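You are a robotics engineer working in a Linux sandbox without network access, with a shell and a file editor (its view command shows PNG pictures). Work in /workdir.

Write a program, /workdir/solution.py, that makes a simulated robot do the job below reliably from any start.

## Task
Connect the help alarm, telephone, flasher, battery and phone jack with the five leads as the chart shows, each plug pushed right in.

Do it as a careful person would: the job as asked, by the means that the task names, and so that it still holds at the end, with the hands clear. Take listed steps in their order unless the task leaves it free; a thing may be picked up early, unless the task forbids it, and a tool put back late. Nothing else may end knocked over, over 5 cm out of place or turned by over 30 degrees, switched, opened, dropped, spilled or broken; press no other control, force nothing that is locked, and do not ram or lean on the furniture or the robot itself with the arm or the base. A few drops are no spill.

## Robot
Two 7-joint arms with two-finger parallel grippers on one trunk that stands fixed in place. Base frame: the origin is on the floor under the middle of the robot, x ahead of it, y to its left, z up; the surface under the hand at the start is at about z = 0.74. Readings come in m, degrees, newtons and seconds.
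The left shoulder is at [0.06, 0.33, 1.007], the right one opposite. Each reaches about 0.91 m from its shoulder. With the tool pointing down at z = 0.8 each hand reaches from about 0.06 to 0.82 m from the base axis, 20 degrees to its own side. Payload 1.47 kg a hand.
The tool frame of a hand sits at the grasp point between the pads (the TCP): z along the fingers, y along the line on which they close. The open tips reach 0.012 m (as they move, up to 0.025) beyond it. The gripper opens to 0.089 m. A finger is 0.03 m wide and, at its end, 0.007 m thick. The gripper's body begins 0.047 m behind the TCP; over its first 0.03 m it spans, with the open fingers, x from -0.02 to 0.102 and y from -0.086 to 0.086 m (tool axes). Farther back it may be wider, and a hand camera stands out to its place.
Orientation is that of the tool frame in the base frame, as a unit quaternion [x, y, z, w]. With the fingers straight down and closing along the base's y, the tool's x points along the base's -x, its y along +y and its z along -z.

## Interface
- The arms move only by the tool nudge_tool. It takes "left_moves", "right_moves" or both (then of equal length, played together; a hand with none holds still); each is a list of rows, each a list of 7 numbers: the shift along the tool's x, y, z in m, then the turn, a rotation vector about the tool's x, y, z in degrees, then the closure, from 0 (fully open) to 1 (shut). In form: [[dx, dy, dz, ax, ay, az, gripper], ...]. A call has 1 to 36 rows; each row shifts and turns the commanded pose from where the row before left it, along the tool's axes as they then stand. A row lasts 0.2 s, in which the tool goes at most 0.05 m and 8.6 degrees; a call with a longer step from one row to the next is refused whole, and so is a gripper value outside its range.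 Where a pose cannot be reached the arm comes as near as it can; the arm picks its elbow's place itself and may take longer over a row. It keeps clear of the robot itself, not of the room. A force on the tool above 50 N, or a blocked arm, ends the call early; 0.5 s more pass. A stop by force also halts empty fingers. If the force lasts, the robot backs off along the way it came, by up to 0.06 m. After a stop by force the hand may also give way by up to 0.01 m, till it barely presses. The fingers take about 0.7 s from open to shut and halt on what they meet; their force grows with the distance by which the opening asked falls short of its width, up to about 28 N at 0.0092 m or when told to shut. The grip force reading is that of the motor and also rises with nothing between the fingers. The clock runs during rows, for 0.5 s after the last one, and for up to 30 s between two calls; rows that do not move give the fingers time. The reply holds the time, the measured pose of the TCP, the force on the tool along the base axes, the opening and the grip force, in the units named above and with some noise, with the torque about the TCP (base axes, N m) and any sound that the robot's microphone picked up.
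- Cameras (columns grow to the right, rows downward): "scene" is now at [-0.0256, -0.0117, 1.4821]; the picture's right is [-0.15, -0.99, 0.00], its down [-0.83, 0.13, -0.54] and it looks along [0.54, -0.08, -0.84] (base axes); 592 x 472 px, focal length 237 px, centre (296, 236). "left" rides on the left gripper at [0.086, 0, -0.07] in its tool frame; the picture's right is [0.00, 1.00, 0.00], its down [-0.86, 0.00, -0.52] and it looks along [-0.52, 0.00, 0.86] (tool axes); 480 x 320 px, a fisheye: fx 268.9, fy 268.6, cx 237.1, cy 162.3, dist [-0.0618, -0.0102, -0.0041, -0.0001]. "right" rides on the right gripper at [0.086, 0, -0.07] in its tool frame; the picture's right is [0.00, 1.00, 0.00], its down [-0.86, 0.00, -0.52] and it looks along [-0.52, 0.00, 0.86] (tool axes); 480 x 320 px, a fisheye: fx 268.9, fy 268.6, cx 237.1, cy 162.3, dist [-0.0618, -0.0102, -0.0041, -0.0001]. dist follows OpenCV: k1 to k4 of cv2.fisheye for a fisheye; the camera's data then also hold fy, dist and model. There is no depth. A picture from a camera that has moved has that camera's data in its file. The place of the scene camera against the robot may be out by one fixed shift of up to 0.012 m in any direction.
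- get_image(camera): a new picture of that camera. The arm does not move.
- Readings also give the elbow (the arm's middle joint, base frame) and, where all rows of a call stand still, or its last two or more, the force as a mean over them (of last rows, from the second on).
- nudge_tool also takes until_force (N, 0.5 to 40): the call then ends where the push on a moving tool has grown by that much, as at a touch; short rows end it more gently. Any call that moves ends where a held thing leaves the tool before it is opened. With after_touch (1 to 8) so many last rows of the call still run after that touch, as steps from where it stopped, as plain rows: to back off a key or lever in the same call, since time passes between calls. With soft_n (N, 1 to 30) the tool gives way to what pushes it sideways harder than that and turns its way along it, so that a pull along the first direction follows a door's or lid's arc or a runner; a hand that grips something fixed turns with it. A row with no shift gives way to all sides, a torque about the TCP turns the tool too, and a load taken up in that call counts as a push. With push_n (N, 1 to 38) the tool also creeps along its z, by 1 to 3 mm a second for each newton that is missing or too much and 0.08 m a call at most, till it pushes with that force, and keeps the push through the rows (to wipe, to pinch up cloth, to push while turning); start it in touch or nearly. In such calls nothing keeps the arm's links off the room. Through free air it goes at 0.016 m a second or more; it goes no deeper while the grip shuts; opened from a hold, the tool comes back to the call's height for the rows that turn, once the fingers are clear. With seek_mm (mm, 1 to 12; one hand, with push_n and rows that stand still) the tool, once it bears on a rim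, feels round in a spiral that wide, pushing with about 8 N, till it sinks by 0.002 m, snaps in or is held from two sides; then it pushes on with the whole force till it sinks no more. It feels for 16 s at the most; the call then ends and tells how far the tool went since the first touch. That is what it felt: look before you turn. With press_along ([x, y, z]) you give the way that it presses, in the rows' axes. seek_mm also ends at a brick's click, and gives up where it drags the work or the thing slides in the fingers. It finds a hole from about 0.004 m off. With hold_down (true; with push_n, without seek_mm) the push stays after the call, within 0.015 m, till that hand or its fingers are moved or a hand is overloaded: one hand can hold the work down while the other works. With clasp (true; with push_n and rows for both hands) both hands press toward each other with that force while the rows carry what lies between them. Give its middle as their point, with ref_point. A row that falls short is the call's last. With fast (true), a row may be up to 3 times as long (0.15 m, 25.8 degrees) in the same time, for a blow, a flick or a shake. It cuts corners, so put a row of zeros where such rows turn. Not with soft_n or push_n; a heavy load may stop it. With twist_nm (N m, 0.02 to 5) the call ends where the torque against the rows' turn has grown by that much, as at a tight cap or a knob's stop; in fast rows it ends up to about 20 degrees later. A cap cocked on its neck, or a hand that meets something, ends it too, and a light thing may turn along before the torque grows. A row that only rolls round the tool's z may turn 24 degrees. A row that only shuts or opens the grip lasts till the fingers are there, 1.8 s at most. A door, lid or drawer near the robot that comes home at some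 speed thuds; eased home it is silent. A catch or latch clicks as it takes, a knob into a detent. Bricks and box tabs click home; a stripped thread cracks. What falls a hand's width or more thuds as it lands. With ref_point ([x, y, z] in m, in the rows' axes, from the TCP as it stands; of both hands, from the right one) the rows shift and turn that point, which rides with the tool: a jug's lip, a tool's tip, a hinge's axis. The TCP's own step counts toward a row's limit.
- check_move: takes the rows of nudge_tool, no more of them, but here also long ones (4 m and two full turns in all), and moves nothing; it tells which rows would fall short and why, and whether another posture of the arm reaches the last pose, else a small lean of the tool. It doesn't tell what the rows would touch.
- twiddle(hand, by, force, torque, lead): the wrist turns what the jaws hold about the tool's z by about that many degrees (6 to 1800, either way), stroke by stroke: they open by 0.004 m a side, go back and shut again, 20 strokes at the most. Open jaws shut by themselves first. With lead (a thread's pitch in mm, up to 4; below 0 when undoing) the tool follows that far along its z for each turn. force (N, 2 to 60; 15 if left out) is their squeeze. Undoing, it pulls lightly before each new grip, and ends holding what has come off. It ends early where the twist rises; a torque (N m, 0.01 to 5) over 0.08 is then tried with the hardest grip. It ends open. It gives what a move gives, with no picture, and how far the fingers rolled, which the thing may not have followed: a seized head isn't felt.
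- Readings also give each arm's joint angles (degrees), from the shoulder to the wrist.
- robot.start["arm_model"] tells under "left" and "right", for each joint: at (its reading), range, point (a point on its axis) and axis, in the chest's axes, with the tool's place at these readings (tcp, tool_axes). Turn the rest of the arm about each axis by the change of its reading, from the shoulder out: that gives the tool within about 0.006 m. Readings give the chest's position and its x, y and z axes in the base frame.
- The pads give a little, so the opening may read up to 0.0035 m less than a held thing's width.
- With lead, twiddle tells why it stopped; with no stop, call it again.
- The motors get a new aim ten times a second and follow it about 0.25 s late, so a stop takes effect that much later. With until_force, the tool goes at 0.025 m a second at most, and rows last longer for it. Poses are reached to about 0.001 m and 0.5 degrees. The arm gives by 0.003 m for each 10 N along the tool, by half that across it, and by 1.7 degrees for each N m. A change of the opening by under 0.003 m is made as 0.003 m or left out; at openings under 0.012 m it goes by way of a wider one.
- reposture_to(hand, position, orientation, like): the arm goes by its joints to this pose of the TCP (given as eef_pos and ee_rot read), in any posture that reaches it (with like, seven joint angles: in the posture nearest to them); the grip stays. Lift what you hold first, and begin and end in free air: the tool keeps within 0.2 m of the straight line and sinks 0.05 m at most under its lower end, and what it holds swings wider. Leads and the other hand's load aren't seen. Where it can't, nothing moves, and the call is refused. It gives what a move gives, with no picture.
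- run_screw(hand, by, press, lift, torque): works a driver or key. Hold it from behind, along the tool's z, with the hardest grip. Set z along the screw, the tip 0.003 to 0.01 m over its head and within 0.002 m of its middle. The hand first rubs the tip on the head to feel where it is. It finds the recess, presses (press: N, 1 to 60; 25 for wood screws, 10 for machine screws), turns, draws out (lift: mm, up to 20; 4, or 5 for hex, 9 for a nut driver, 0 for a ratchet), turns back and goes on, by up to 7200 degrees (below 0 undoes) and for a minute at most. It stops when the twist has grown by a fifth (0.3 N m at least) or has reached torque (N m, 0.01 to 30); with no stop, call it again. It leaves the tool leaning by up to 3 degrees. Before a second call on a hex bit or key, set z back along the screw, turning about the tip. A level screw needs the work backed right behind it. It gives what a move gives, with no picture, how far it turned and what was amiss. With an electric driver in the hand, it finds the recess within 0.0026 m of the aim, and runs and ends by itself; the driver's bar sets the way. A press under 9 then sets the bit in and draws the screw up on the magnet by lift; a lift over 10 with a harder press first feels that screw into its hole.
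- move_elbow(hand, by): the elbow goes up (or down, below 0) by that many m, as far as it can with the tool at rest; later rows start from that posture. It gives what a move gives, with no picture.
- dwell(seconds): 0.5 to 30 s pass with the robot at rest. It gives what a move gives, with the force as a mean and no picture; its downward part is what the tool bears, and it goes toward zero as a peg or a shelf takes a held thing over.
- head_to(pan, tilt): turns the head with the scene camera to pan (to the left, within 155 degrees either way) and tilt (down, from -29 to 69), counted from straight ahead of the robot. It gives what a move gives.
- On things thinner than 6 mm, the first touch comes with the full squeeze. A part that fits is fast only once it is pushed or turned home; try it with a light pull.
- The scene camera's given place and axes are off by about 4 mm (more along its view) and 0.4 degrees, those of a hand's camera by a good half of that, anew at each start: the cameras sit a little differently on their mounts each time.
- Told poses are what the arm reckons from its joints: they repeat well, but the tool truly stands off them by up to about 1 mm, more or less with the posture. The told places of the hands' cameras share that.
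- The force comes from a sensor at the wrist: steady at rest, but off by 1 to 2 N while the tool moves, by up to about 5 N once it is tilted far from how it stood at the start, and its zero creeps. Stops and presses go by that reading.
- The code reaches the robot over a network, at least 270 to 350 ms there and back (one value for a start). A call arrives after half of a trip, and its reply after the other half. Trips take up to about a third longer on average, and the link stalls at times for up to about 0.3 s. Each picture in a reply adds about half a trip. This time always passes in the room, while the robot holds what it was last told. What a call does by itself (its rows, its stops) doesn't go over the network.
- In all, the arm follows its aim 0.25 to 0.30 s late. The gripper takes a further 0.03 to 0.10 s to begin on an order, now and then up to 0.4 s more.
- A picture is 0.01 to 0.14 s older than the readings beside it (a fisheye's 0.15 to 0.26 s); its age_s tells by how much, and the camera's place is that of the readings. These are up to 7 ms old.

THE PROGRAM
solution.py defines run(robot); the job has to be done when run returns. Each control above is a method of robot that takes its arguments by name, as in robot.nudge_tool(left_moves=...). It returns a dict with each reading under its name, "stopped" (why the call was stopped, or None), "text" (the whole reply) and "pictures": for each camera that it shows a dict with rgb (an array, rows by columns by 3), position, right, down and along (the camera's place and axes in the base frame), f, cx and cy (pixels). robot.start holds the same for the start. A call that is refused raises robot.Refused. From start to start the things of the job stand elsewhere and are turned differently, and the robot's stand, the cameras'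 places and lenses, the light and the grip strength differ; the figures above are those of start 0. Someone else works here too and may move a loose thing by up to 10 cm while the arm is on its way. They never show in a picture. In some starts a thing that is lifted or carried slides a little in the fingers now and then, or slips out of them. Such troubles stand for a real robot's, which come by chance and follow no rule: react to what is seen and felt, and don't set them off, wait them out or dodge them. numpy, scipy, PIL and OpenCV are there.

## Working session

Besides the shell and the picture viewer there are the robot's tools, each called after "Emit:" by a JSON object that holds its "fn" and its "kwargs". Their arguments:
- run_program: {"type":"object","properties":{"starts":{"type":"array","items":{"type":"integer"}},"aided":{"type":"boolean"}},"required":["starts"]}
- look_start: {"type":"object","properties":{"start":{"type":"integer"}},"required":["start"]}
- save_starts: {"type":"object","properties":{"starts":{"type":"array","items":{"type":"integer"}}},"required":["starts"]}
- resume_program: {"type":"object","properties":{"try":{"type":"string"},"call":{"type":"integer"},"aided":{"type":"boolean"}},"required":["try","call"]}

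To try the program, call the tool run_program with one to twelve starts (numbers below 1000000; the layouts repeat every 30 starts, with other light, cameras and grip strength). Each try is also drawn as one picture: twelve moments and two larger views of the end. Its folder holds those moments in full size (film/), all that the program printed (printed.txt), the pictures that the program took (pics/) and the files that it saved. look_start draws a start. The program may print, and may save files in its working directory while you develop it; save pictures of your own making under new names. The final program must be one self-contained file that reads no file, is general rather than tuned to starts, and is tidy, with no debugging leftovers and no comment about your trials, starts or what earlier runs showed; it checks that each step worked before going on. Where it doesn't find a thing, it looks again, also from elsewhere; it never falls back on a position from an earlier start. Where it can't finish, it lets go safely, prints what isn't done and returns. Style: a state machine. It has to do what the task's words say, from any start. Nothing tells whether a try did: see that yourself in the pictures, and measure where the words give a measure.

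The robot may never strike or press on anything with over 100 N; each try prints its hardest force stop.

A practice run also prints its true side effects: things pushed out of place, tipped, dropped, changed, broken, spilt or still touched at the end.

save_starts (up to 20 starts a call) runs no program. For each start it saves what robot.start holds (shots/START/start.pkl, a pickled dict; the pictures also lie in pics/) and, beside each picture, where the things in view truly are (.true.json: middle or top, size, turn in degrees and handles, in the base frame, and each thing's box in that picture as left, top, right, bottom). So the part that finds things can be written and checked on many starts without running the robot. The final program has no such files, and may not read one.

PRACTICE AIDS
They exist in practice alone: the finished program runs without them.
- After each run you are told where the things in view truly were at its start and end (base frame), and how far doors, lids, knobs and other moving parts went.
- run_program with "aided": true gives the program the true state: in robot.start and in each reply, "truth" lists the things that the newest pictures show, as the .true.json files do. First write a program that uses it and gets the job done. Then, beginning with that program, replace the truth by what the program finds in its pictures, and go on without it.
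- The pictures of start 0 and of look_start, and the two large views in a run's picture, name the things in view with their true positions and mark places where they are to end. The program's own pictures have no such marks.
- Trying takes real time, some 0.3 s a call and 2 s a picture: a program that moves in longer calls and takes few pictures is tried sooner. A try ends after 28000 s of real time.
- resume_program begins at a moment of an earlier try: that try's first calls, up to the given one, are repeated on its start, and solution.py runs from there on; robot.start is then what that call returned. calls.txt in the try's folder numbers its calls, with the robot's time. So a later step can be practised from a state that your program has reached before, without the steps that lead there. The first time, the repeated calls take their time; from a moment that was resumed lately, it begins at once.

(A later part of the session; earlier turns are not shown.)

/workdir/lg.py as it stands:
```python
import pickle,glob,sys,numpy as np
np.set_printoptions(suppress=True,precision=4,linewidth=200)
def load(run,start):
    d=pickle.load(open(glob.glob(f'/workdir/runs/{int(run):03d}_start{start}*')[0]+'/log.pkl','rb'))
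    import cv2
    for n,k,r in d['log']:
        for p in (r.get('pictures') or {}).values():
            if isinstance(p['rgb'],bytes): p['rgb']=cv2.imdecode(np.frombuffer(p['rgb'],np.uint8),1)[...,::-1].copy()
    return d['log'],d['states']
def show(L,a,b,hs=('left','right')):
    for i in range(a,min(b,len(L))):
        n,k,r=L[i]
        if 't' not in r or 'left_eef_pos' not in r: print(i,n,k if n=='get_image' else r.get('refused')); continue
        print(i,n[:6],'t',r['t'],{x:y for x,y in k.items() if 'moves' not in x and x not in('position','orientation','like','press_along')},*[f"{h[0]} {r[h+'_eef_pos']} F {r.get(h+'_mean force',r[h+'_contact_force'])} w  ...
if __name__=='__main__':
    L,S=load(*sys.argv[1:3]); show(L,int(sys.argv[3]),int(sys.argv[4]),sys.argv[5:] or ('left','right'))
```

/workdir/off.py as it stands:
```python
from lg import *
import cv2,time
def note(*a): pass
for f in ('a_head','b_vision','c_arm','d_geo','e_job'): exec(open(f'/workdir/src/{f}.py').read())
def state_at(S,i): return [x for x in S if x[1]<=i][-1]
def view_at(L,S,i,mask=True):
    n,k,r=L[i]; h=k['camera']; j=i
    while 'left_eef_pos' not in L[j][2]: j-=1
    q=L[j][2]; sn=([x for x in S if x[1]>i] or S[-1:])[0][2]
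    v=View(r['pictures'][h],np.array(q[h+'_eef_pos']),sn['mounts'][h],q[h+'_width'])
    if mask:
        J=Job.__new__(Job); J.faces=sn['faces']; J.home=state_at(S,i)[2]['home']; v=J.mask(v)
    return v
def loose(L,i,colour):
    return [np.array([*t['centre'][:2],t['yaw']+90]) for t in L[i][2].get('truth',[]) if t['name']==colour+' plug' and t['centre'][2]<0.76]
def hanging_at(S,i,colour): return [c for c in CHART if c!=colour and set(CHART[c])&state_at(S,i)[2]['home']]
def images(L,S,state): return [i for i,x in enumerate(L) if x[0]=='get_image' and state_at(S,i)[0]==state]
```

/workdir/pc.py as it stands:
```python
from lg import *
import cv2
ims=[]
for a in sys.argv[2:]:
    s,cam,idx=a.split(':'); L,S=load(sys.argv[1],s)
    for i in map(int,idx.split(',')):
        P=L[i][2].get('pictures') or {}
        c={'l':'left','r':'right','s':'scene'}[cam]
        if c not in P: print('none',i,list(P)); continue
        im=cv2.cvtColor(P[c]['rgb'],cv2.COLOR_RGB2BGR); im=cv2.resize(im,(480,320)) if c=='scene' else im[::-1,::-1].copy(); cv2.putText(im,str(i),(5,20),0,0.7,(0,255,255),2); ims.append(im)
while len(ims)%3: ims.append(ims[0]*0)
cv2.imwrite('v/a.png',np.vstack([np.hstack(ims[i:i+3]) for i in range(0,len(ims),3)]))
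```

```bash
cd /workdir; python3 nt.py 27 121 640 | cut -c1-170 | grep -v "^  [0-9]* \(hold\|held\|align\|hover\)" | grep -v "^    push\|^RECOVER\|^SURVEY\|^LAND" | head -130; python3 pc.py 27 121:r:83,87,555 121:l:595,607,508
```

```text
  648 PRINT the black plug is in 5 V of the battery
  656 order [[grey pho 0.0198] [black fla 3.02]]
  656 PRINT CHOOSE: no way is seen for the grey plug
HOVER call 656 t 1837 real 4396 black [flasher POWER] right [ 0.5156 -0.2088 -0.8   ] None [13 0.0000 0.0010 0.0310] 1.07 [ -73.   53.  110.  126.  -61.   76. -120.]
  660 landings [140 96 168 55 20 1 155 35 104 134 62 148 9]
  662 ! nudge_tool [row 7 r changed]
  662 land [0 -0.0270 0.0010 0.0170] 0.0033
  662 PRINT LAND: something lies beside the black plug
  671 order [[grey pho 0.0198] [black fla 3.02]]
  671 PRINT CHOOSE: no way is seen for the grey plug
HOVER call 671 t 1904 real 4563 black [flasher POWER] right [ 0.5198 -0.2134 -1.6   ] None [13 0.0000 0.0010 0.0310] 1.08 [ -73.   53.  110.  126.  -61.   76. -120.]
  675 landings [120 73 165 40 17 2 173 36 96 152 60 123 47]
  677 ! nudge_tool [row 8 r changed]
  677 land [0 -0.0270 0.0010 0.0170] 0.0037
  677 PRINT LAND: something lies beside the black plug
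  686 order [[grey pho 0.0200] [black fla 3.02]]
  686 PRINT CHOOSE: no way is seen for the grey plug
HOVER call 686 t 1966 real 4733 black [flasher POWER] right [ 0.5201 -0.2158 -3.    ] None [13 0.0000 0.0010 0.0310] 1.07 [ -74.   53.  110.  126.  -61.   76. -119.]
  690 landings [117 72 159 44 23 6 165 35 99 145 61 93 50]
  692 land [13 0.0070 0.0010 0.0310] 0.0005
  694 centre [-3.9  0. ] 0.0000 0.79 0.99
  696 centre [-1.299   1.0785] -1.50 0.78 1.00
  697 grip 0.0129 0.0004
  699 ! nudge_tool [row 5 r changed]
  699 PRINT CARRY: the right hand did not get where it was sent ([row 5 r changed]
  700 ! nudge_tool [row 3 r changed]
  702 ! nudge_tool [row 5 r changed]
  704 ! nudge_tool [row 2 r changed]
  704 ! clinging
  706 ! nudge_tool [row 2 r changed]
  706 ! clinging
  716 order [[grey pho 0.0200] [black fla 3.00]]
  716 PRINT CHOOSE: no way is seen for the grey plug
HOVER call 716 t 2061 real 5147 black [flasher POWER] right [ 0.5959 -0.3426  7.6   ] None [7 0.0000 0.0010 0.0310] 0.60 [ 70.  30. -85. 109.  36.  65. 146.]
  720 landings [0 0 0 0 0 0 0 0 0 0 0 0 0]
  722 ! nudge_tool [row 5 r changed]
  722 land [0 -0.0070 0.0010 0.0310] 0.0079
  722 PRINT LAND: something lies beside the black plug
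  731 order [[grey pho 0.0198] [black fla 3.00]]
HOVER call 731 t 2127 real 5287 grey [phone jack LINE] right [ 0.4631  0.1864 15.5   ] [  0.4521   0.2349 -19.24  ] [2 0.0000 0.0010 0.0310] 0.0000 [  21.   50.   60.   6
  736 landings [318 309 325 296 273 240 323 198 134 318 0 0 150]
DETOUR call 736 t 2168 real 5356
  736 PRINT DETOUR: the grey plug cannot be drawn out
  745 order [[grey pho 0.0198] [black fla 3.00]]
  745 PRINT CHOOSE: no way is seen for the grey plug
HOVER call 745 t 2210 real 5470 black [flasher POWER] right [ 0.5979 -0.3412 10.1   ] None [7 0.0000 0.0010 0.0310] 0.56 [ 68.  25. -80. 109.  31.  62. 147.]
  749 landings [0 0 0 0 0 0 0 0 0 0 0 0 0]
  751 ! nudge_tool [row 4 r changed]
  751 land [0 -0.0070 0.0010 0.0310] 0.0094
  751 PRINT LAND: something lies beside the black plug
  760 order [[grey pho 0.0198] [black fla 3.00]]
  760 PRINT CHOOSE: no way is seen for the grey plug
HOVER call 760 t 2277 real 5604 black [flasher POWER] right [ 0.5969 -0.3411 11.    ] None [7 0.0000 0.0010 0.0310] 0.56 [ 68.  25. -80. 109.  30.  62. 146.]
  764 landings [0 0 0 0 0 0 0 0 0 0 0 0 0]
  766 land [7 0.0070 0.0010 0.0310] -0.0000
  768 centre [1.001  0.9215] 1.50 0.77 0.99
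  769 grip 0.0129 0.0010
  784 PRINT the black plug is in POWER of the flasher
  791 order [[grey pho 0.0199]]
HOVER call 791 t 2374 real 5840 grey [phone jack LINE] right [ 0.4587  0.1854 10.8   ] [  0.4515   0.2538 -18.22  ] [2 0.0000 0.0010 0.0310] 0.15 [  16.   59.   79.   64.
  796 landings [351 349 344 343 334 311 333 272 207 331 8 0 207]
DETOUR call 796 t 2400 real 5887
  796 PRINT DETOUR: the grey plug cannot be drawn out
  805 order [[grey pho 0.0198]]
HOVER call 805 t 2437 real 5987 grey [phone jack LINE] right [ 0.4631  0.1865 13.3   ] [  0.4363   0.2329 -19.52  ] [2 0.0000 0.0010 0.0310] 0.0000 [  20.   51.   62.   6
  810 landings [325 318 325 310 294 272 323 232 168 322 1 0 167]
DETOUR call 810 t 2476 real 6042
  810 PRINT DETOUR: the grey plug cannot be drawn out
  819 order [[grey pho 3.02]]
  819 PRINT CHOOSE: no way is seen for the grey plug
  825 order [[grey pho 3.02]]
HOVER call 825 t 2540 real 6199 grey [phone jack LINE] left [ 0.4631  0.1863 13.8   ] [  0.3499   0.183  -20.52  ] [7 0.0000 0.0010 0.0310] 1.83 [  61.  -17.  -36.  132. 
  829 landings [325 318 330 308 290 262 326 225 165 324 1 0 153]
DETOUR call 829 t 2575 real 6251
  829 PRINT DETOUR: the grey plug cannot be drawn out
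  837 order [[grey pho 3.02]]
  837 PRINT CHOOSE: no way is seen for the grey plug
HOVER call 837 t 2604 real 6345 grey [phone jack LINE] left [ 0.4577  0.1853 11.3   ] [0.4185 0.2326 7.3   ] [13 0.0000 0.0010 0.0310] 0.36 [  11.  -19.   12.  138.   -4.
  841 landings [322 317 322 310 297 274 319 236 186 317 0 0 191]
DETOUR call 841 t 2636 real 6390
  841 PRINT DETOUR: the grey plug cannot be drawn out
  849 order [[grey pho 3.02]]
HOVER call 849 t 2668 real 6487 grey [phone jack LINE] right [ 0.4574  0.1852 10.9   ] [  0.4495   0.236  -20.22  ] [2 0.0000 0.0010 0.0310] 0.0000 [  20.   49.   61.   6
  854 landings [340 327 338 301 267 217 334 149 77 334 0 0 213]
DETOUR call 854 t 2706 real 6546
  854 PRINT DETOUR: the grey plug cannot be drawn out
  863 order [[grey pho 3.02]]
HOVER call 863 t 2744 real 6643 grey [phone jack LINE] left [ 0.4575  0.1855 11.5   ] [  0.3364   0.1799 -20.16  ] [7 0.0000 0.0010 0.0310] 1.69 [  52.  -17.  -28.  133. 
  867 landings [339 344 330 341 337 327 322 297 247 322 23 0 168]
  869 ! nudge_tool [row 9 l changed]
  869 land [0 -0.0270 0.0010 0.0170] -0.0010
  872 centre [ 0.4844 -0.7048] -1.50 0.87 1.00
  873 grip 0.0147 -0.0008
LAY call 875 t 2799 real 6804
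  877 ! nudge_tool [row 7 l changed]
  886 order []
FINISH call 886 t 2823 real 6869
  886 PRINT not done: the grey lead is not in LINE of the phone jack
```

View /workdir/v/a.png

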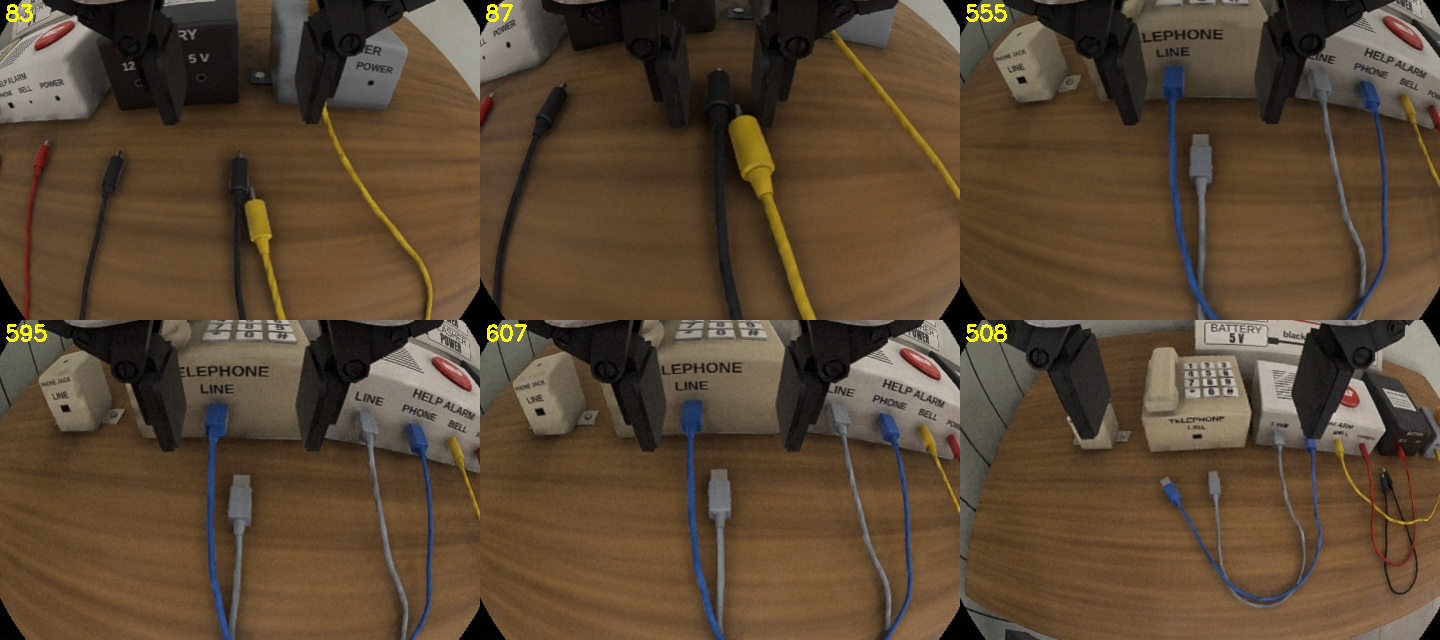

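```bash
cd /workdir; cat rj.py ev18.py; cat wl.py | head -50
```

```text
from off import *
import types
def job_at(L,S,i):
    """the job as it stood at the CHOOSE at call i"""
    k=[n for n,x in enumerate(S) if x[0]=='choose' and x[1]==i][0]; sn=S[k][2]; a=S[k-1][1]
    J=Job(types.SimpleNamespace(start=L[0][2])); j=i-1
    while 'left_eef_pos' not in L[j][2]: j-=1
    J.rig.readings=L[j][2]; J.faces=sn['faces']; J.row=J.rig.left.chain.row=J.rig.right.chain.row=sn['row']
    J.home=set(sn['home']); J.pushed=set(J.home)
    J.idx=[n for n in range(a,i) if L[n][0]=='get_image']
    J.views=[view_at(L,S,n,False) for n in J.idx]
    J.locate_plugs()
    return J
from rj import *
for a in sys.argv[1:]:
    r,s=map(int,a.split(':')); L,S=load(r,s)
    for k,x in enumerate(S[:-1]):
        o=S[k+1][2]['task']
        if x[0]=='choose' and o and (o['rest'] is not None or o['end'][0]=='phone jack') and not (s==53 and x[1]>510) and not (s==70 and x[1]>400):
            J=job_at(L,S,x[1]); t0=time.time(); J.choose(); t=J.task
            if not t: print(s,x[1],'NONE'); continue
            print(s,x[1],t.colour,t.end[0][:5],t.arm.name[0],t.grip[:2],t.plug.round(3),t.rest,t.rest is not None and round(float(spring_back(t.rest,J.mate_of(t.loose)))),'was',o['arm'][0],o['grip'][:2],o['rest'],'%.0fs'%(time.time()-t0))
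import glob,pickle,sys,numpy as np,os,re
os.chdir('/tmp'); sys.path.insert(0,'/workdir')
import solution as M
np.set_printoptions(suppress=True,precision=3,linewidth=200)
out=[]
for d in sorted(glob.glob('/workdir/runs/01[0-9]*')+glob.glob('/workdir/runs/02*')):
    if not os.path.exists(d+'/log.pkl'): continue
    D=pickle.load(open(d+'/log.pkl','rb')); L,S=D['log'],D['states']
    if 'arm_model' not in L[0][2] or len(S[-1])<3 or 'row' not in S[-1][2]: continue
    ch=M.Chain(L[0][2]['arm_model']['left'],np.array(L[0][2]['chest position']),1); row=S[-1][2]['row']
    best=(-1,)
    for i,(n,k,r) in enumerate(L):
        if 'left_joint angles' not in r: continue
        pos,ax,_,pts=ch.forward(np.radians(r['left_joint angles'])[None])
        e=M.local(row,pts[3][0]); w=M.local(row,pts[5][0])
        if 'blocked' in str(r.get('stopped')): print('BLOCK',d[-12:],i,r['stopped'][17:80],row,'elbow',e,round(pts[3][0][2],3),'wrist',w,round(pts[5][0][2],3),np.array(r['left_joint angles']))
        best=max(best,(e[1],i,e,pts[3][0][2],w),key=lambda x:x[0])
    out.append((d[-12:],row,*best))
for x in sorted(out,key=lambda x:-x[2])[:14]: print(*x[:2],*x[3:])
```

```bash
cd /workdir; cat src/b_vision.py
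```

```text
# --------------------------------------------------------------------------- seeing

CAMERA_PLACE = np.array([0.0853, 0.0001, -0.0711])
CAMERA_AXES = np.array([[0, -0.8561, -0.5168], [1, 0, 0], [0, -0.5168, 0.8561]])

# Outline of an open finger in the tool frame (mm): ends of each edge, and a point inside it.
FINGER_EDGES = [
    ((10.9, 44.4, 9.7), (-10.5, 44.4, 9.6), 8), ((-14.0, 44.4, 5.0), (-14.0, 44.4, -20.8), 10),
    ((15, 53.0, -11.4), (15, 53.1, -25.6), 7), ((15, 52.1, 5.9), (15, 52.1, -3.3), 4),
    ((15, 47.0, 9.9), (15, 49.5, 9.7), 3), ((15, 63.2, -43.0), (15, 67.3, -47.2), 4),
    ((15, 56.5, -30.9), (15, 58.5, -31.2), 3),
]
FINGER_MIDDLE = (6, 44.4, -8)
LINK_MIDDLE = (15, 56, -44)


def fisheye(picture, rays):
    """Pixels at which a hand camera sees rays given in its own axes."""
    radius = np.hypot(rays[..., 0], rays[..., 1]) + 1e-9
    angle = np.minimum(np.arctan2(radius, rays[..., 2]), 1.35)
    square = angle * angle
    k1, k2, k3, k4 = picture["dist"]
    scale = angle * (1 + square * (k1 + square * (k2 + square * (k3 + square * k4)))) / radius
    return np.stack([picture["cx"] + picture["f"] * scale * rays[..., 0],
                     picture["cy"] + picture["fy"] * scale * rays[..., 1]], -1)


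def sample(image, pixels):
    """Values of a float image at an array (rows, columns, 2) of pixels; zero outside it."""
    pixels = pixels.astype(np.float32)
    return np.vstack([cv2.remap(image, pixels[i:i + 20000], None, cv2.INTER_LINEAR)
                      for i in range(0, len(pixels), 20000)])


def blur(image, sigma):
    return cv2.GaussianBlur(image.astype(np.float32), (0, 0), sigma)


def camera_mount(picture):
    """Where the camera truly sits in the tool frame, from the outline of the open fingers."""
    def pixels(points):
        return fisheye(picture, (points - CAMERA_PLACE) @ CAMERA_AXES)

    points, normals = [], []
    for start, end, count in FINGER_EDGES:
        for mirror in np.array([[1e-3, 1e-3, 1e-3], [1e-3, -1e-3, 1e-3]]):
            edge = np.linspace(start, end, count) * mirror
            along = pixels(edge[-1]) - pixels(edge[0])
            normal = along[::-1] * [1, -1] / np.linalg.norm(along)
            inside = pixels(mirror * (LINK_MIDDLE if start[2] < -30 else FINGER_MIDDLE))
            points.append(edge)
            normals += [normal * np.sign((pixels(edge).mean(0) - inside) @ normal)] * count
    points, normals = np.vstack(points), np.array(normals)
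    grey = blur(np.sqrt(picture["rgb"].mean(2)), 1.0)
    best = np.zeros(4)      # the camera's shift, and how far blur has swollen the outline
    for step, reach in ((1e-3, 11), (4e-4, 2), (1.5e-4, 2), (5e-5, 2)):
        steps = np.arange(-reach, reach + 1) * step
        tries = best + lattice(steps, steps, steps, steps * 1000 if reach == 2 else [0])
        outline = pixels(points - tries[:, None, :3]) + normals * tries[:, None, 3:]
        contrast = sample(grey, outline + 1.5 * normals) - sample(grey, outline - 1.5 * normals)
        scores = np.tanh(contrast / 4).mean(1)
        best = tries[scores.argmax()]
    return CAMERA_PLACE + best[:3], scores.max()


def finger_reach(opening):
    """How far the finger tips stand beyond the TCP."""
    return np.interp(opening, [0.03, 0.053, 0.072, 0.089], [0.025, 0.022, 0.018, 0.012])


class View:
    """A hand camera's picture with its true place, turned into maps that patterns are read from."""

    def __init__(self, picture, tcp, mount, opening):
        self.picture = picture
        self.axes = np.array([picture["right"], picture["down"], picture["along"]], float).T
        tool = self.axes @ CAMERA_AXES.T
        self.position = tcp + tool @ mount
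        rows, columns = np.indices(picture["rgb"].shape[:2])
        self.seen = (np.hypot(columns - picture["cx"], rows - picture["cy"]) < 243).astype(np.float32)
        tip, half = finger_reach(opening), opening / 2
        for side in (-1, 1):
            pad = lattice([-0.016, 0.016], [half - 0.0005, half + 0.010], [tip - 0.04, tip])
            link = np.vstack([lattice([-0.016, 0.016], [half + 0.001, half + 0.020], [tip - 0.039]),
                              lattice([-0.016, 0.020], [0.008 + half / 2, 0.050 + half / 1.5], [-0.047])])
            for part in (pad, link):
                self.hide(tcp + (part * [1, side, 1]) @ tool.T)
        self.tone = self.against_wood()
        self.maps = {}

    def against_wood(self):
        """Brightness, warmth and greenness of each pixel against those of the wood near it."""
        red, green, blue = np.log(blur(self.picture["rgb"], 0.7) + 4).transpose(2, 0, 1)
        tone = np.dstack([(red + green + blue) / 3, red - blue, green - (red + blue) / 2])
        wood = np.array([4.3, 0.73, 0.08])
        for reach in ((1.2, 0.28, 0.09), (0.8, 0.15, 0.06), (0.8, 0.15, 0.06)):
            bare = (np.abs(tone - wood) < reach).all(2) & (self.seen > 0)
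            if bare.any():
                wood = np.median(tone[bare], 0)
        near = (blur(tone * bare[..., None], 18) + 0.03 * wood) / (blur(bare, 18) + 0.03)[..., None]
        return (tone - near).astype(np.float32)

    def project(self, points):
        return fisheye(self.picture, (points - self.position) @ self.axes)

    def sharpness(self, points):
        """1 for points near the camera and the picture's middle, falling to 0 where small things blur."""
        radius = np.linalg.norm(self.project(points) - (self.picture["cx"], self.picture["cy"]), axis=-1)
        return ramp(radius, 215, 130) * ramp(np.linalg.norm(points - self.position, axis=-1), 0.55, 0.33)

    def hide(self, corners):
        """Leave out what the convex body with these corners covers."""
        ends = np.array([(a, b) for a in corners for b in corners])
        edges = np.linspace(ends[:, 0], ends[:, 1], 7).reshape(-1, 3)
        if (((edges - self.position) @ self.axes)[:, 2] > 0).any():
            cv2.fillConvexPoly(self.seen, cv2.convexHull(np.round(self.project(edges)).astype(np.int32)), 0)

    def without(self, colours):
        """The same view with the cords of some colours painted over by what lies beside them."""
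        cords = blur(np.max([0 * self.seen, *map(self.map, colours)], 0) > 0.4, 1.0) > 0.15
        paint = ~cords * self.seen
        beside = blur(self.tone * paint[..., None], 2.2) / (blur(paint, 2.2) + 1e-3)[..., None]
        painted = copy(self)
        painted.tone, painted.maps = np.where(cords[..., None], beside, self.tone), {"not wood": self.map("not wood")}
        return painted

    def map(self, name):
        """For each pixel, how well (0 to 1) it answers to the name."""
        if name not in self.maps:
            self.maps[name] = self.make_map(name).astype(np.float32)
        return self.maps[name]

    def make_map(self, name):
        if name.startswith("not "):
            return 1 - self.map(name[4:])
        if name in SHADES:
            return np.prod([ramp(self.tone[..., part], *limits) for part, *limits in SHADES[name]], 0)
        if name == "wood":
            bright, warm, green = self.tone.transpose(2, 0, 1)
            tint = np.maximum(np.hypot(warm, 1.5 * green), -warm - 0.4 * bright)
            return ramp(tint, 0.38, 0.12) * ramp(bright, -1.0, -0.55)
        if name.endswith(" tint"):
            full = np.array(TINTS[name[:-5]]) * (1, 1.5)
            tint = self.tone[..., 1:] * (1, 1.5)
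            share = tint @ full / (full @ full)
            return ramp(share, 0.15, 0.85) * ramp(np.linalg.norm(tint - share[..., None] * full, axis=2), 0.6, 0.3)
        if name.endswith(" cord"):
            return cv2.morphologyEx(self.map(name[:-5]), cv2.MORPH_OPEN, np.ones((3, 3)))
        if name == "keys":
            return ramp(blur(self.map("dark print"), 5), 0.08, 0.25) * self.map("not wood")
        grey = blur(self.picture["rgb"].mean(2), 0.7)
        disc = cv2.getStructuringElement(cv2.MORPH_ELLIPSE, (19, 19))
        if name == "dark print":
            ground = cv2.morphologyEx(grey, cv2.MORPH_CLOSE, disc)
            return ramp((ground - grey) / (ground + 10), 0.04, 0.6)
        ground = cv2.morphologyEx(grey, cv2.MORPH_OPEN, disc)
        return ramp((grey - ground) / (ground + 25), 0.06, 0.8)

    def read(self, name, points):
        """The map's values at rows of points, and how far each point is in sight."""
        pixels = self.project(points)
        seen = sample(self.seen, pixels)
        return sample(self.map(name), pixels) * seen, seen

    def score(self, pattern, poses, needed=0.7):
        """How well a pattern fits at each pose; a part of it that is mostly out of sight counts less."""
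        total = 0
        for name, points, weight in pattern:
            values, seen = self.read(name, place(poses, points))
            total = total + weight * values.sum(1) / np.maximum(seen.sum(1), needed * len(points))
        return total

    def refine(self, pattern, pose, levels, needed=0.7):
        """Climb to the best fit near a pose; each level gives a shift, a turn and their multiples."""
        for shift, turn, count in levels:
            steps = np.arange(-count, count + 1)
            poses = around(pose, lattice(steps * shift, steps * shift, np.unique(steps * turn)))
            scores = self.score(pattern, poses, needed)
            pose = poses[scores.argmax()]
        return pose, scores.max()


# --------------------------------------------------------------------------- finding devices

def on_face(sides, heights):
    return lattice([0], sides, heights)


def oval(side, width, height, square):
    """Points on an outline round a socket's middle."""
    angles = np.radians(np.arange(0, 360, 22.5))
    rim = np.column_stack([np.cos(angles), np.sin(angles)])
    if square:
        rim /= np.abs(rim).max(1, keepdims=True)
    rim = rim * (width / 2, height / 2) + (side, SOCKET_AXIS)
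    return np.column_stack([np.zeros(len(rim)), rim])


def socket_pattern(device, sockets, weight):
    """Dark holes in a light face, or light rings on a dark one."""
    def outlines(*margins):
        return np.vstack([oval(s.side, s.kind.hole[0] + 2 * m, s.kind.hole[1] + 2 * m, s.kind.keyed)
                          for s in sockets for m in margins])

    if device.shade == "charcoal":
        return [("light print", outlines(0.0006), 2 * weight),
                ("light print", outlines(-0.002, 0.003), -2 * weight)]
    return [("dark print", outlines(-0.0007), weight), ("dark print", outlines(0.0012), -weight)]


def face_pattern(device, margin, taken=()):
    """A device's front: its colour over the wood, its lettering and its free sockets."""
    ink = "light print" if device.shade == "charcoal" else "dark print"
    half = device.width / 2 - margin - 0.002
    sides = span(-half, half, device.width / 24)
    words = [(0.0, *device.title)] + [(s.side, s.label, *device.labels) for s in device.sockets.values()]
    letters, borders = [], []
    for side, width, foot, head in words:
        across = span(side - width / 2 + 0.001, side + width / 2 - 0.001, 0.002 + margin / 2)
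        upright = span(foot + 0.001, head - 0.001, 0.003)
        letters.append(on_face(across, upright))
        borders += [on_face(across, [foot - 0.003]), on_face(across[::2], [head + 0.003]),
                    on_face([side - width / 2 - 0.003, side + width / 2 + 0.003], np.repeat(upright, 2))]
    pattern = [("wood", on_face(sides, [device.foot - margin]), 0.5),
               ("not wood", on_face(sides, [device.foot + margin]), 0.5),
               (ink, np.vstack(letters), 1.5), (ink, np.vstack(borders), -1.5)]
    free = [socket for label, socket in device.sockets.items() if label not in taken]
    return pattern + (socket_pattern(device, free, 1.0) if free else [])


def block_pattern(device):
    """A face of the right shade and width that stands on the wood, with the device's mark on top."""
    half = device.width / 2
    sides = np.linspace(-half + 0.006, half - 0.006, 8)
    shade, forward, left, height = device.mark
    return [("wood", on_face(sides, [-0.012]), 0.5),
            (device.shade, on_face(sides, [0.014, 0.026, 0.063]), 1.0),
            ("wood", on_face([-half - 0.011, half + 0.011], [0.0, 0.008]), 0.3),
            (shade, lattice(np.linspace(*forward, 3), np.linspace(*left, 4), [height]), 0.7)]


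def box(pose, forward, left, height):
    return place(pose, lattice(forward, left, height))


def device_box(name, pose, margin=0.0):
    device = DEVICES[name]
    half = device.width / 2 + margin + (0.018 if device.friction == FIXED else 0)
    return box(pose, [-margin, device.depth], [-half, half], [0, device.height])


def fit_face(view, name, pose, taken=(), needed=0.7):
    """The exact pose of a face that is known to within a centimetre, and the fit's score."""
    device = DEVICES[name]
    pose, _ = view.refine(face_pattern(device, 0.005, taken), pose, [(0.003, 2.5, 4), (0.0015, 1.2, 2)], needed)
    return view.refine(face_pattern(device, 0.002, taken), pose,
                       [(0.0008, 0.6, 3), (0.0003, 0.3, 2), (0.00012, 0.12, 2)], needed)


def rated_face(view, name, pose, taken=()):
    """Like fit_face, with a score for the whole device (about 3 or more if it is plainly there)."""
    device = DEVICES[name]
    pose, score = fit_face(view, name, pose, taken)
    no_holes = 0.4 if len(taken) == len(device.sockets) else 0.0
    return pose, 0.7 * score + no_holes + view.score(block_pattern(device), pose[None])[0]


def find_face(view, name, taken=()):
    """Search a whole view for a device's face; gives its pose and its score."""
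    device = DEVICES[name]
    cells = lattice(span(0.30, 0.95, 0.006), span(-0.70, 0.70, 0.007), [0])
    scores = view.score([("wood", on_face([-0.01, 0.01], [-0.012]), 0.5),
                         (device.shade, on_face([-0.012, 0.012], [0.014, 0.026]), 0.5)], cells)
    cells = cells[np.argsort(-scores)[:2000]]
    poses = (cells[:, None] + lattice([0], [0], span(-56, 56, 7))).reshape(-1, 3)
    scores = view.score(block_pattern(device), poses)
    finds = []
    for _ in range(3):
        guess = poses[scores.argmax()]
        scores[np.linalg.norm(poses[:, :2] - guess[:2], axis=1) < 0.015] = -1
        finds.append(rated_face(view, name, guess, taken))
    return max(finds, key=lambda find: find[1])


def row_of(faces):
    """The middle of the row of devices, whose ends are fixed to the table."""
    left, right = faces["phone jack"], faces["flasher"]
    return np.array([*(left + right)[:2] / 2, np.degrees(np.arctan2(right[0] - left[0], left[1] - right[1]))])


def sight_socket(view, name, label, face, taken):
    """A face's pose from close by, set sideways by the one hole; the score is that of the hole."""
    device = DEVICES[name]
    pattern = face_pattern(device, 0.002, taken) + socket_pattern(device, [device.sockets[label]], 1.0)
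    face, _ = view.refine(pattern, face, [(0.001, 0, 7), (0.0003, 0, 2), (0.00012, 0, 2)], 0.35)
    moves = lattice(span(-0.002, 0.002, 0.0002), span(-0.002, 0.002, 0.0001), [0])
    scores = view.score(socket_pattern(device, [device.sockets[label]], 1.0), around(face, moves), 0.5)
    best = moves[scores >= scores.max() - 0.1 * abs(scores.max())].mean(0)
    note("hole", best * 1000)
    return np.array([*spot(face, 0, best[1])[:2], face[2]]), scores.max()


# --------------------------------------------------------------------------- finding plugs

def on_plug(forward, left):
    return lattice(forward, left, [PLUG_AXIS])


def plug_pattern(colour):
    """A thick stretch of the lead's colour with the thin boot and cord on one end only."""
    other = "not " + colour
    cord = lattice(span(-0.044, -0.026, 0.003), [0], [0.004])
    beyond = span(0.020, 0.030, 0.005) + (0.011 if colour == "grey" else 0)
    return [(colour, on_plug(span(-0.011, 0.011, 0.0037), [-0.004, 0, 0.004]), 0.30),
            (colour, on_plug([-0.021, -0.017], [0]), 0.08),
            ("not wood", cord, 0.14),
            (other, on_plug(span(-0.010, 0.010, 0.005), [-0.013, 0.013]), 0.18),
            (other, on_plug([-0.030, -0.025, -0.020], [-0.0075, 0.0075]), 0.12),
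            (other, on_plug(beyond, [-0.003, 0, 0.003]), 0.10),
            ("wood", on_plug([-0.03, 0, 0.03], [-0.022, 0.022]), 0.08)]


def outline_pattern(colour, view, pose):
    """Points just inside and just outside the outline that a plug's body shows in this view."""
    kind = kind_of(colour)
    slope = np.abs(local(pose, view.position)) / (view.position[2] - TABLE - PLUG_AXIS)
    end = BODY / 2 + PLUG_AXIS * slope[0] * (1 if kind.keyed else 0.6)
    half = kind.width / 2 + PLUG_AXIS * slope[1] if kind.keyed else PLUG_AXIS * np.hypot(1, slope[1])

    def ring(margin):
        points = [on_plug(span(-0.011, 0.011, 0.002), [-half - margin, half + margin]),
                  on_plug([-end - margin] * 3, [-0.0055, 0.0055]),
                  on_plug(span(-0.024, -0.018, 0.002), [-0.003 - margin, 0.003 + margin])]
        if colour != "grey":
            points.append(on_plug([end + margin], span(-0.005, 0.005, 0.002)))
        return np.vstack(points)

    return [(f"{colour} tint", ring(-0.001), 0.5), (f"not {colour} tint", ring(0.001), 0.5)]


def colour_share(view, colour, pose):
    """How much of a plug's body at this pose shows its colour."""
    return view.score([(colour, on_plug(span(-0.010, 0.010, 0.002), [-0.0035, 0, 0.0035]), 1.0)], pose[None], 0.8)[0]


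def plug_score(view, colour, pose):
    """From 0 to 1: how surely a plug of this colour lies at the pose."""
    def share(name, forward, left):
        return view.score([(name, on_plug(forward, left), 1.0)], pose[None], 0.8)[0]

    flanks = share(f"{colour} tint", span(-0.010, 0.010, 0.002), [-0.0045, 0.0045])
    thick = min(colour_share(view, colour, pose) + 0.1, flanks)
    corded = share("not wood", span(-0.034, -0.024, 0.002), [0])
    beside = [on_plug(span(-0.04, 0.01, 0.01), side * span(0.018, 0.04, 0.007)) for side in (-1, 1)]
    wood, seen = view.read("wood", np.array([place(pose, points) for points in beside]))
    on_table = (wood + 0.4 * (1 - seen)).mean(1).min()
    gates = ramp(thick, 0.4, 0.75) * ramp(corded, 0.1, 0.5) * ramp(on_table, 0.1, 0.4)
    return gates * view.score(plug_pattern(colour), pose[None], 0.9)[0]


def likely(yaw):
    """A plug that seems to point back at the robot has more often a cord lying across its nose."""
    return 1 - 0.2 * ramp(np.abs(wrap(yaw)), 100, 140)


def fit_outline(view, colour, pose):
    """The exact pose of a plug that is known to within a few millimetres."""
    levels = [(0.0012, 3, 3), (0.0005, 1.2, 2), (0.0002, 0.5, 2)]
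    return view.refine(outline_pattern(colour, view, pose), pose, levels)[0]


def find_plugs(view, colour):
    """Poses of the plugs of a colour that lie in a view, each with its score, the best first."""
    xs, ys = span(0.15, 0.90, 0.003), span(-0.70, 0.70, 0.003)
    cells = lattice(xs, ys, [TABLE + PLUG_AXIS]).reshape(len(xs), len(ys), 3)
    thick = blur(view.read(colour, cells)[0], 1.3) * ramp(blur(view.read("wood", cells)[0], 6), 0.1, 0.4)
    thick *= view.sharpness(cells) > 0
    found, own_cord = [], [(f"{colour} tint", lattice(span(-0.040, -0.028, 0.003), [0], [0.004]), 0.12)]
    for _ in range(7):
        row, column = np.unravel_index(thick.argmax(), thick.shape)
        if thick[row, column] < 0.4:
            break
        cv2.circle(thick, (int(column), int(row)), 5, 0, -1)
        steps = span(-0.012, 0.012, 0.003)
        poses = lattice(xs[row] + steps, ys[column] + steps, np.arange(-180, 180, 12))
        scores = view.score(plug_pattern(colour) + own_cord, poses, 0.9) * likely(poses[:, 2])
        pose = fit_outline(view, colour, poses[scores.argmax()])
        trust = likely(pose[2]) * (0.8 + 0.2 * view.sharpness(spot(pose)))
        found.append((pose, trust * plug_score(view, colour, pose)))
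    return apart(found)


def apart(found):
    """The best of each group of finds (pose, score, ...) that are the same plug."""
    kept = []
    for find in sorted(found, key=lambda find: -find[1]):
        if all((np.abs(local(other[0], find[0])) > (0.03, 0.009)).any() for other in kept):
            kept.append(find)
    return kept


def spot_plugs(view, colour, hanging):
    """Like find_plugs, but also finds those over which the cords of other leads hang."""
    covered = find_plugs(view.without(hanging), colour) if hanging else []
    return apart(find_plugs(view, colour)
                 + [(pose, 0.92 * score) for pose, score in covered if colour_share(view, colour, pose) > 0.3])


def sight_plug(view, colour, plug):
    """The pose of a plug that lies between the open fingers, and how plain its outline is (0 to 1)."""
    kind, pattern = kind_of(colour), []
    for name, way in ((f"{colour} tint", -1), (f"not {colour} tint", 1)):
        out = way * span(0.0005, 0.002, 0.00075)
        flanks = on_plug(span(-0.010, 0.010, 0.005), np.outer([-1, 1], kind.width / 2 + out).ravel())
        heel = lattice(-BODY / 2 - 3 * out, [-0.0058, 0.0058], [0 if kind.keyed else 0.003])
        across = [-0.0066, 0.0066] if colour == "grey" else [-0.002, 0, 0.002]
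        brow = lattice(BODY / 2 + 2.5 * out, across, [2 * PLUG_AXIS])
        pattern += [(name, flanks, 0.25), (name, heel, 0.125), (name, brow, 0.125)]
    poses = around(plug, lattice(span(-0.030, 0.016, 0.002), span(-0.010, 0.010, 0.001), span(-16, 16, 8)))
    pose, score = view.refine(pattern, poses[view.score(pattern, poses).argmax()], [(0.0006, 3, 2), (0.0003, 1.5, 2)])
    return np.array([*spot(pose, -SEEMS_AHEAD[colour])[:2], pose[2]]), score


def follow_cord(view, colour, plug):
    """Flat poses along the cord behind a plug, 4 mm apart, and how much of its colour each shows."""
    tracks, shown, scores = np.array([[[*spot(plug, -BOOT)[:2], plug[2]]]]), np.ones((1, 1)), np.zeros(1)
    turns = np.array([-10, -5, 0, 5, 10])
    for _ in range(24):
        places = place(tracks[:, -1], [0.003 * UP - 0.004 * ahead(turn) for turn in turns])
        tint = view.read("sooty" if colour == "black" else f"{colour} tint", places)[0]
        gains = scores[:, None] + tint + 0.3 * view.read("not wood", places)[0] - 0.002 * turns ** 2
        kept, turn = np.unravel_index(np.argsort(-gains, axis=None)[:300], gains.shape)
        steps = np.column_stack([places[kept, turn, :2], tracks[kept, -1, 2] + turns[turn]])
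        tracks, scores = np.hstack([tracks[kept], steps[:, None]]), gains[kept, turn]
        shown = np.column_stack([shown[kept], tint[kept, turn]])
    return tracks[0], shown[0]


def bareness(views, poses):
    """For each pose, the share of plain wood where a plug and the fingers would be, in the best view."""
    zone = lattice(span(-0.050, 0.034, 0.003), span(-0.030, 0.030, 0.003), [0.002, 0.028])
    return np.max([view.read("wood", place(poses, zone))[0].mean(1)
                   * ramp(view.sharpness(place(poses, (0, 0, 0))[:, 0]), 0.1, 0.4) for view in views], 0)


def clutter(view, colour, plug, grip):
    """How many square millimetres of other things lie under the fingers of a grip or hang in their way."""
    front, outer = BODY / 2 - SET_BACK + grip.along, grip.opening / 2 + 0.008
    zone = lattice(span(front - 0.031, front + 0.002, 0.001), span(-outer, outer, 0.001), [0.003])
    own = np.interp(zone[:, 0], [-0.026, -0.017, -0.015, 0.021, 0.023], [0.0055, 0.007, 0.0105, 0.0105, 0])
    under = place(plug[None], zone[np.abs(zone[:, 1]) >= own])
    over = place(plug, zone) + lattice([0], [0], [0.005, 0.017, 0.029])[:, None]
    return (view.read("not wood", under)[0] > 0.6).sum() \
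        + sum((view.read(f"{other} cord", over)[0] > 0.6).sum() for other in CHART if other != colour) / 5


def filled(views, face, socket):
    """From 0 to 1: how plainly a plug's boot and cord stick out of a socket; 1 if no view shows the place."""
    sides = socket.side + span(-0.008, 0.008, 0.001)
    points = place(face[None], lattice(span(-0.044, -0.034, 0.002), sides, [SOCKET_AXIS]))
    reads = [view.read("not wood", points) for view in views if view.sharpness(points).min() > 0.3]
    return max((values.reshape(6, -1).max(1).mean() for values, seen in reads if seen.min() > 0.9), default=1.0)
```

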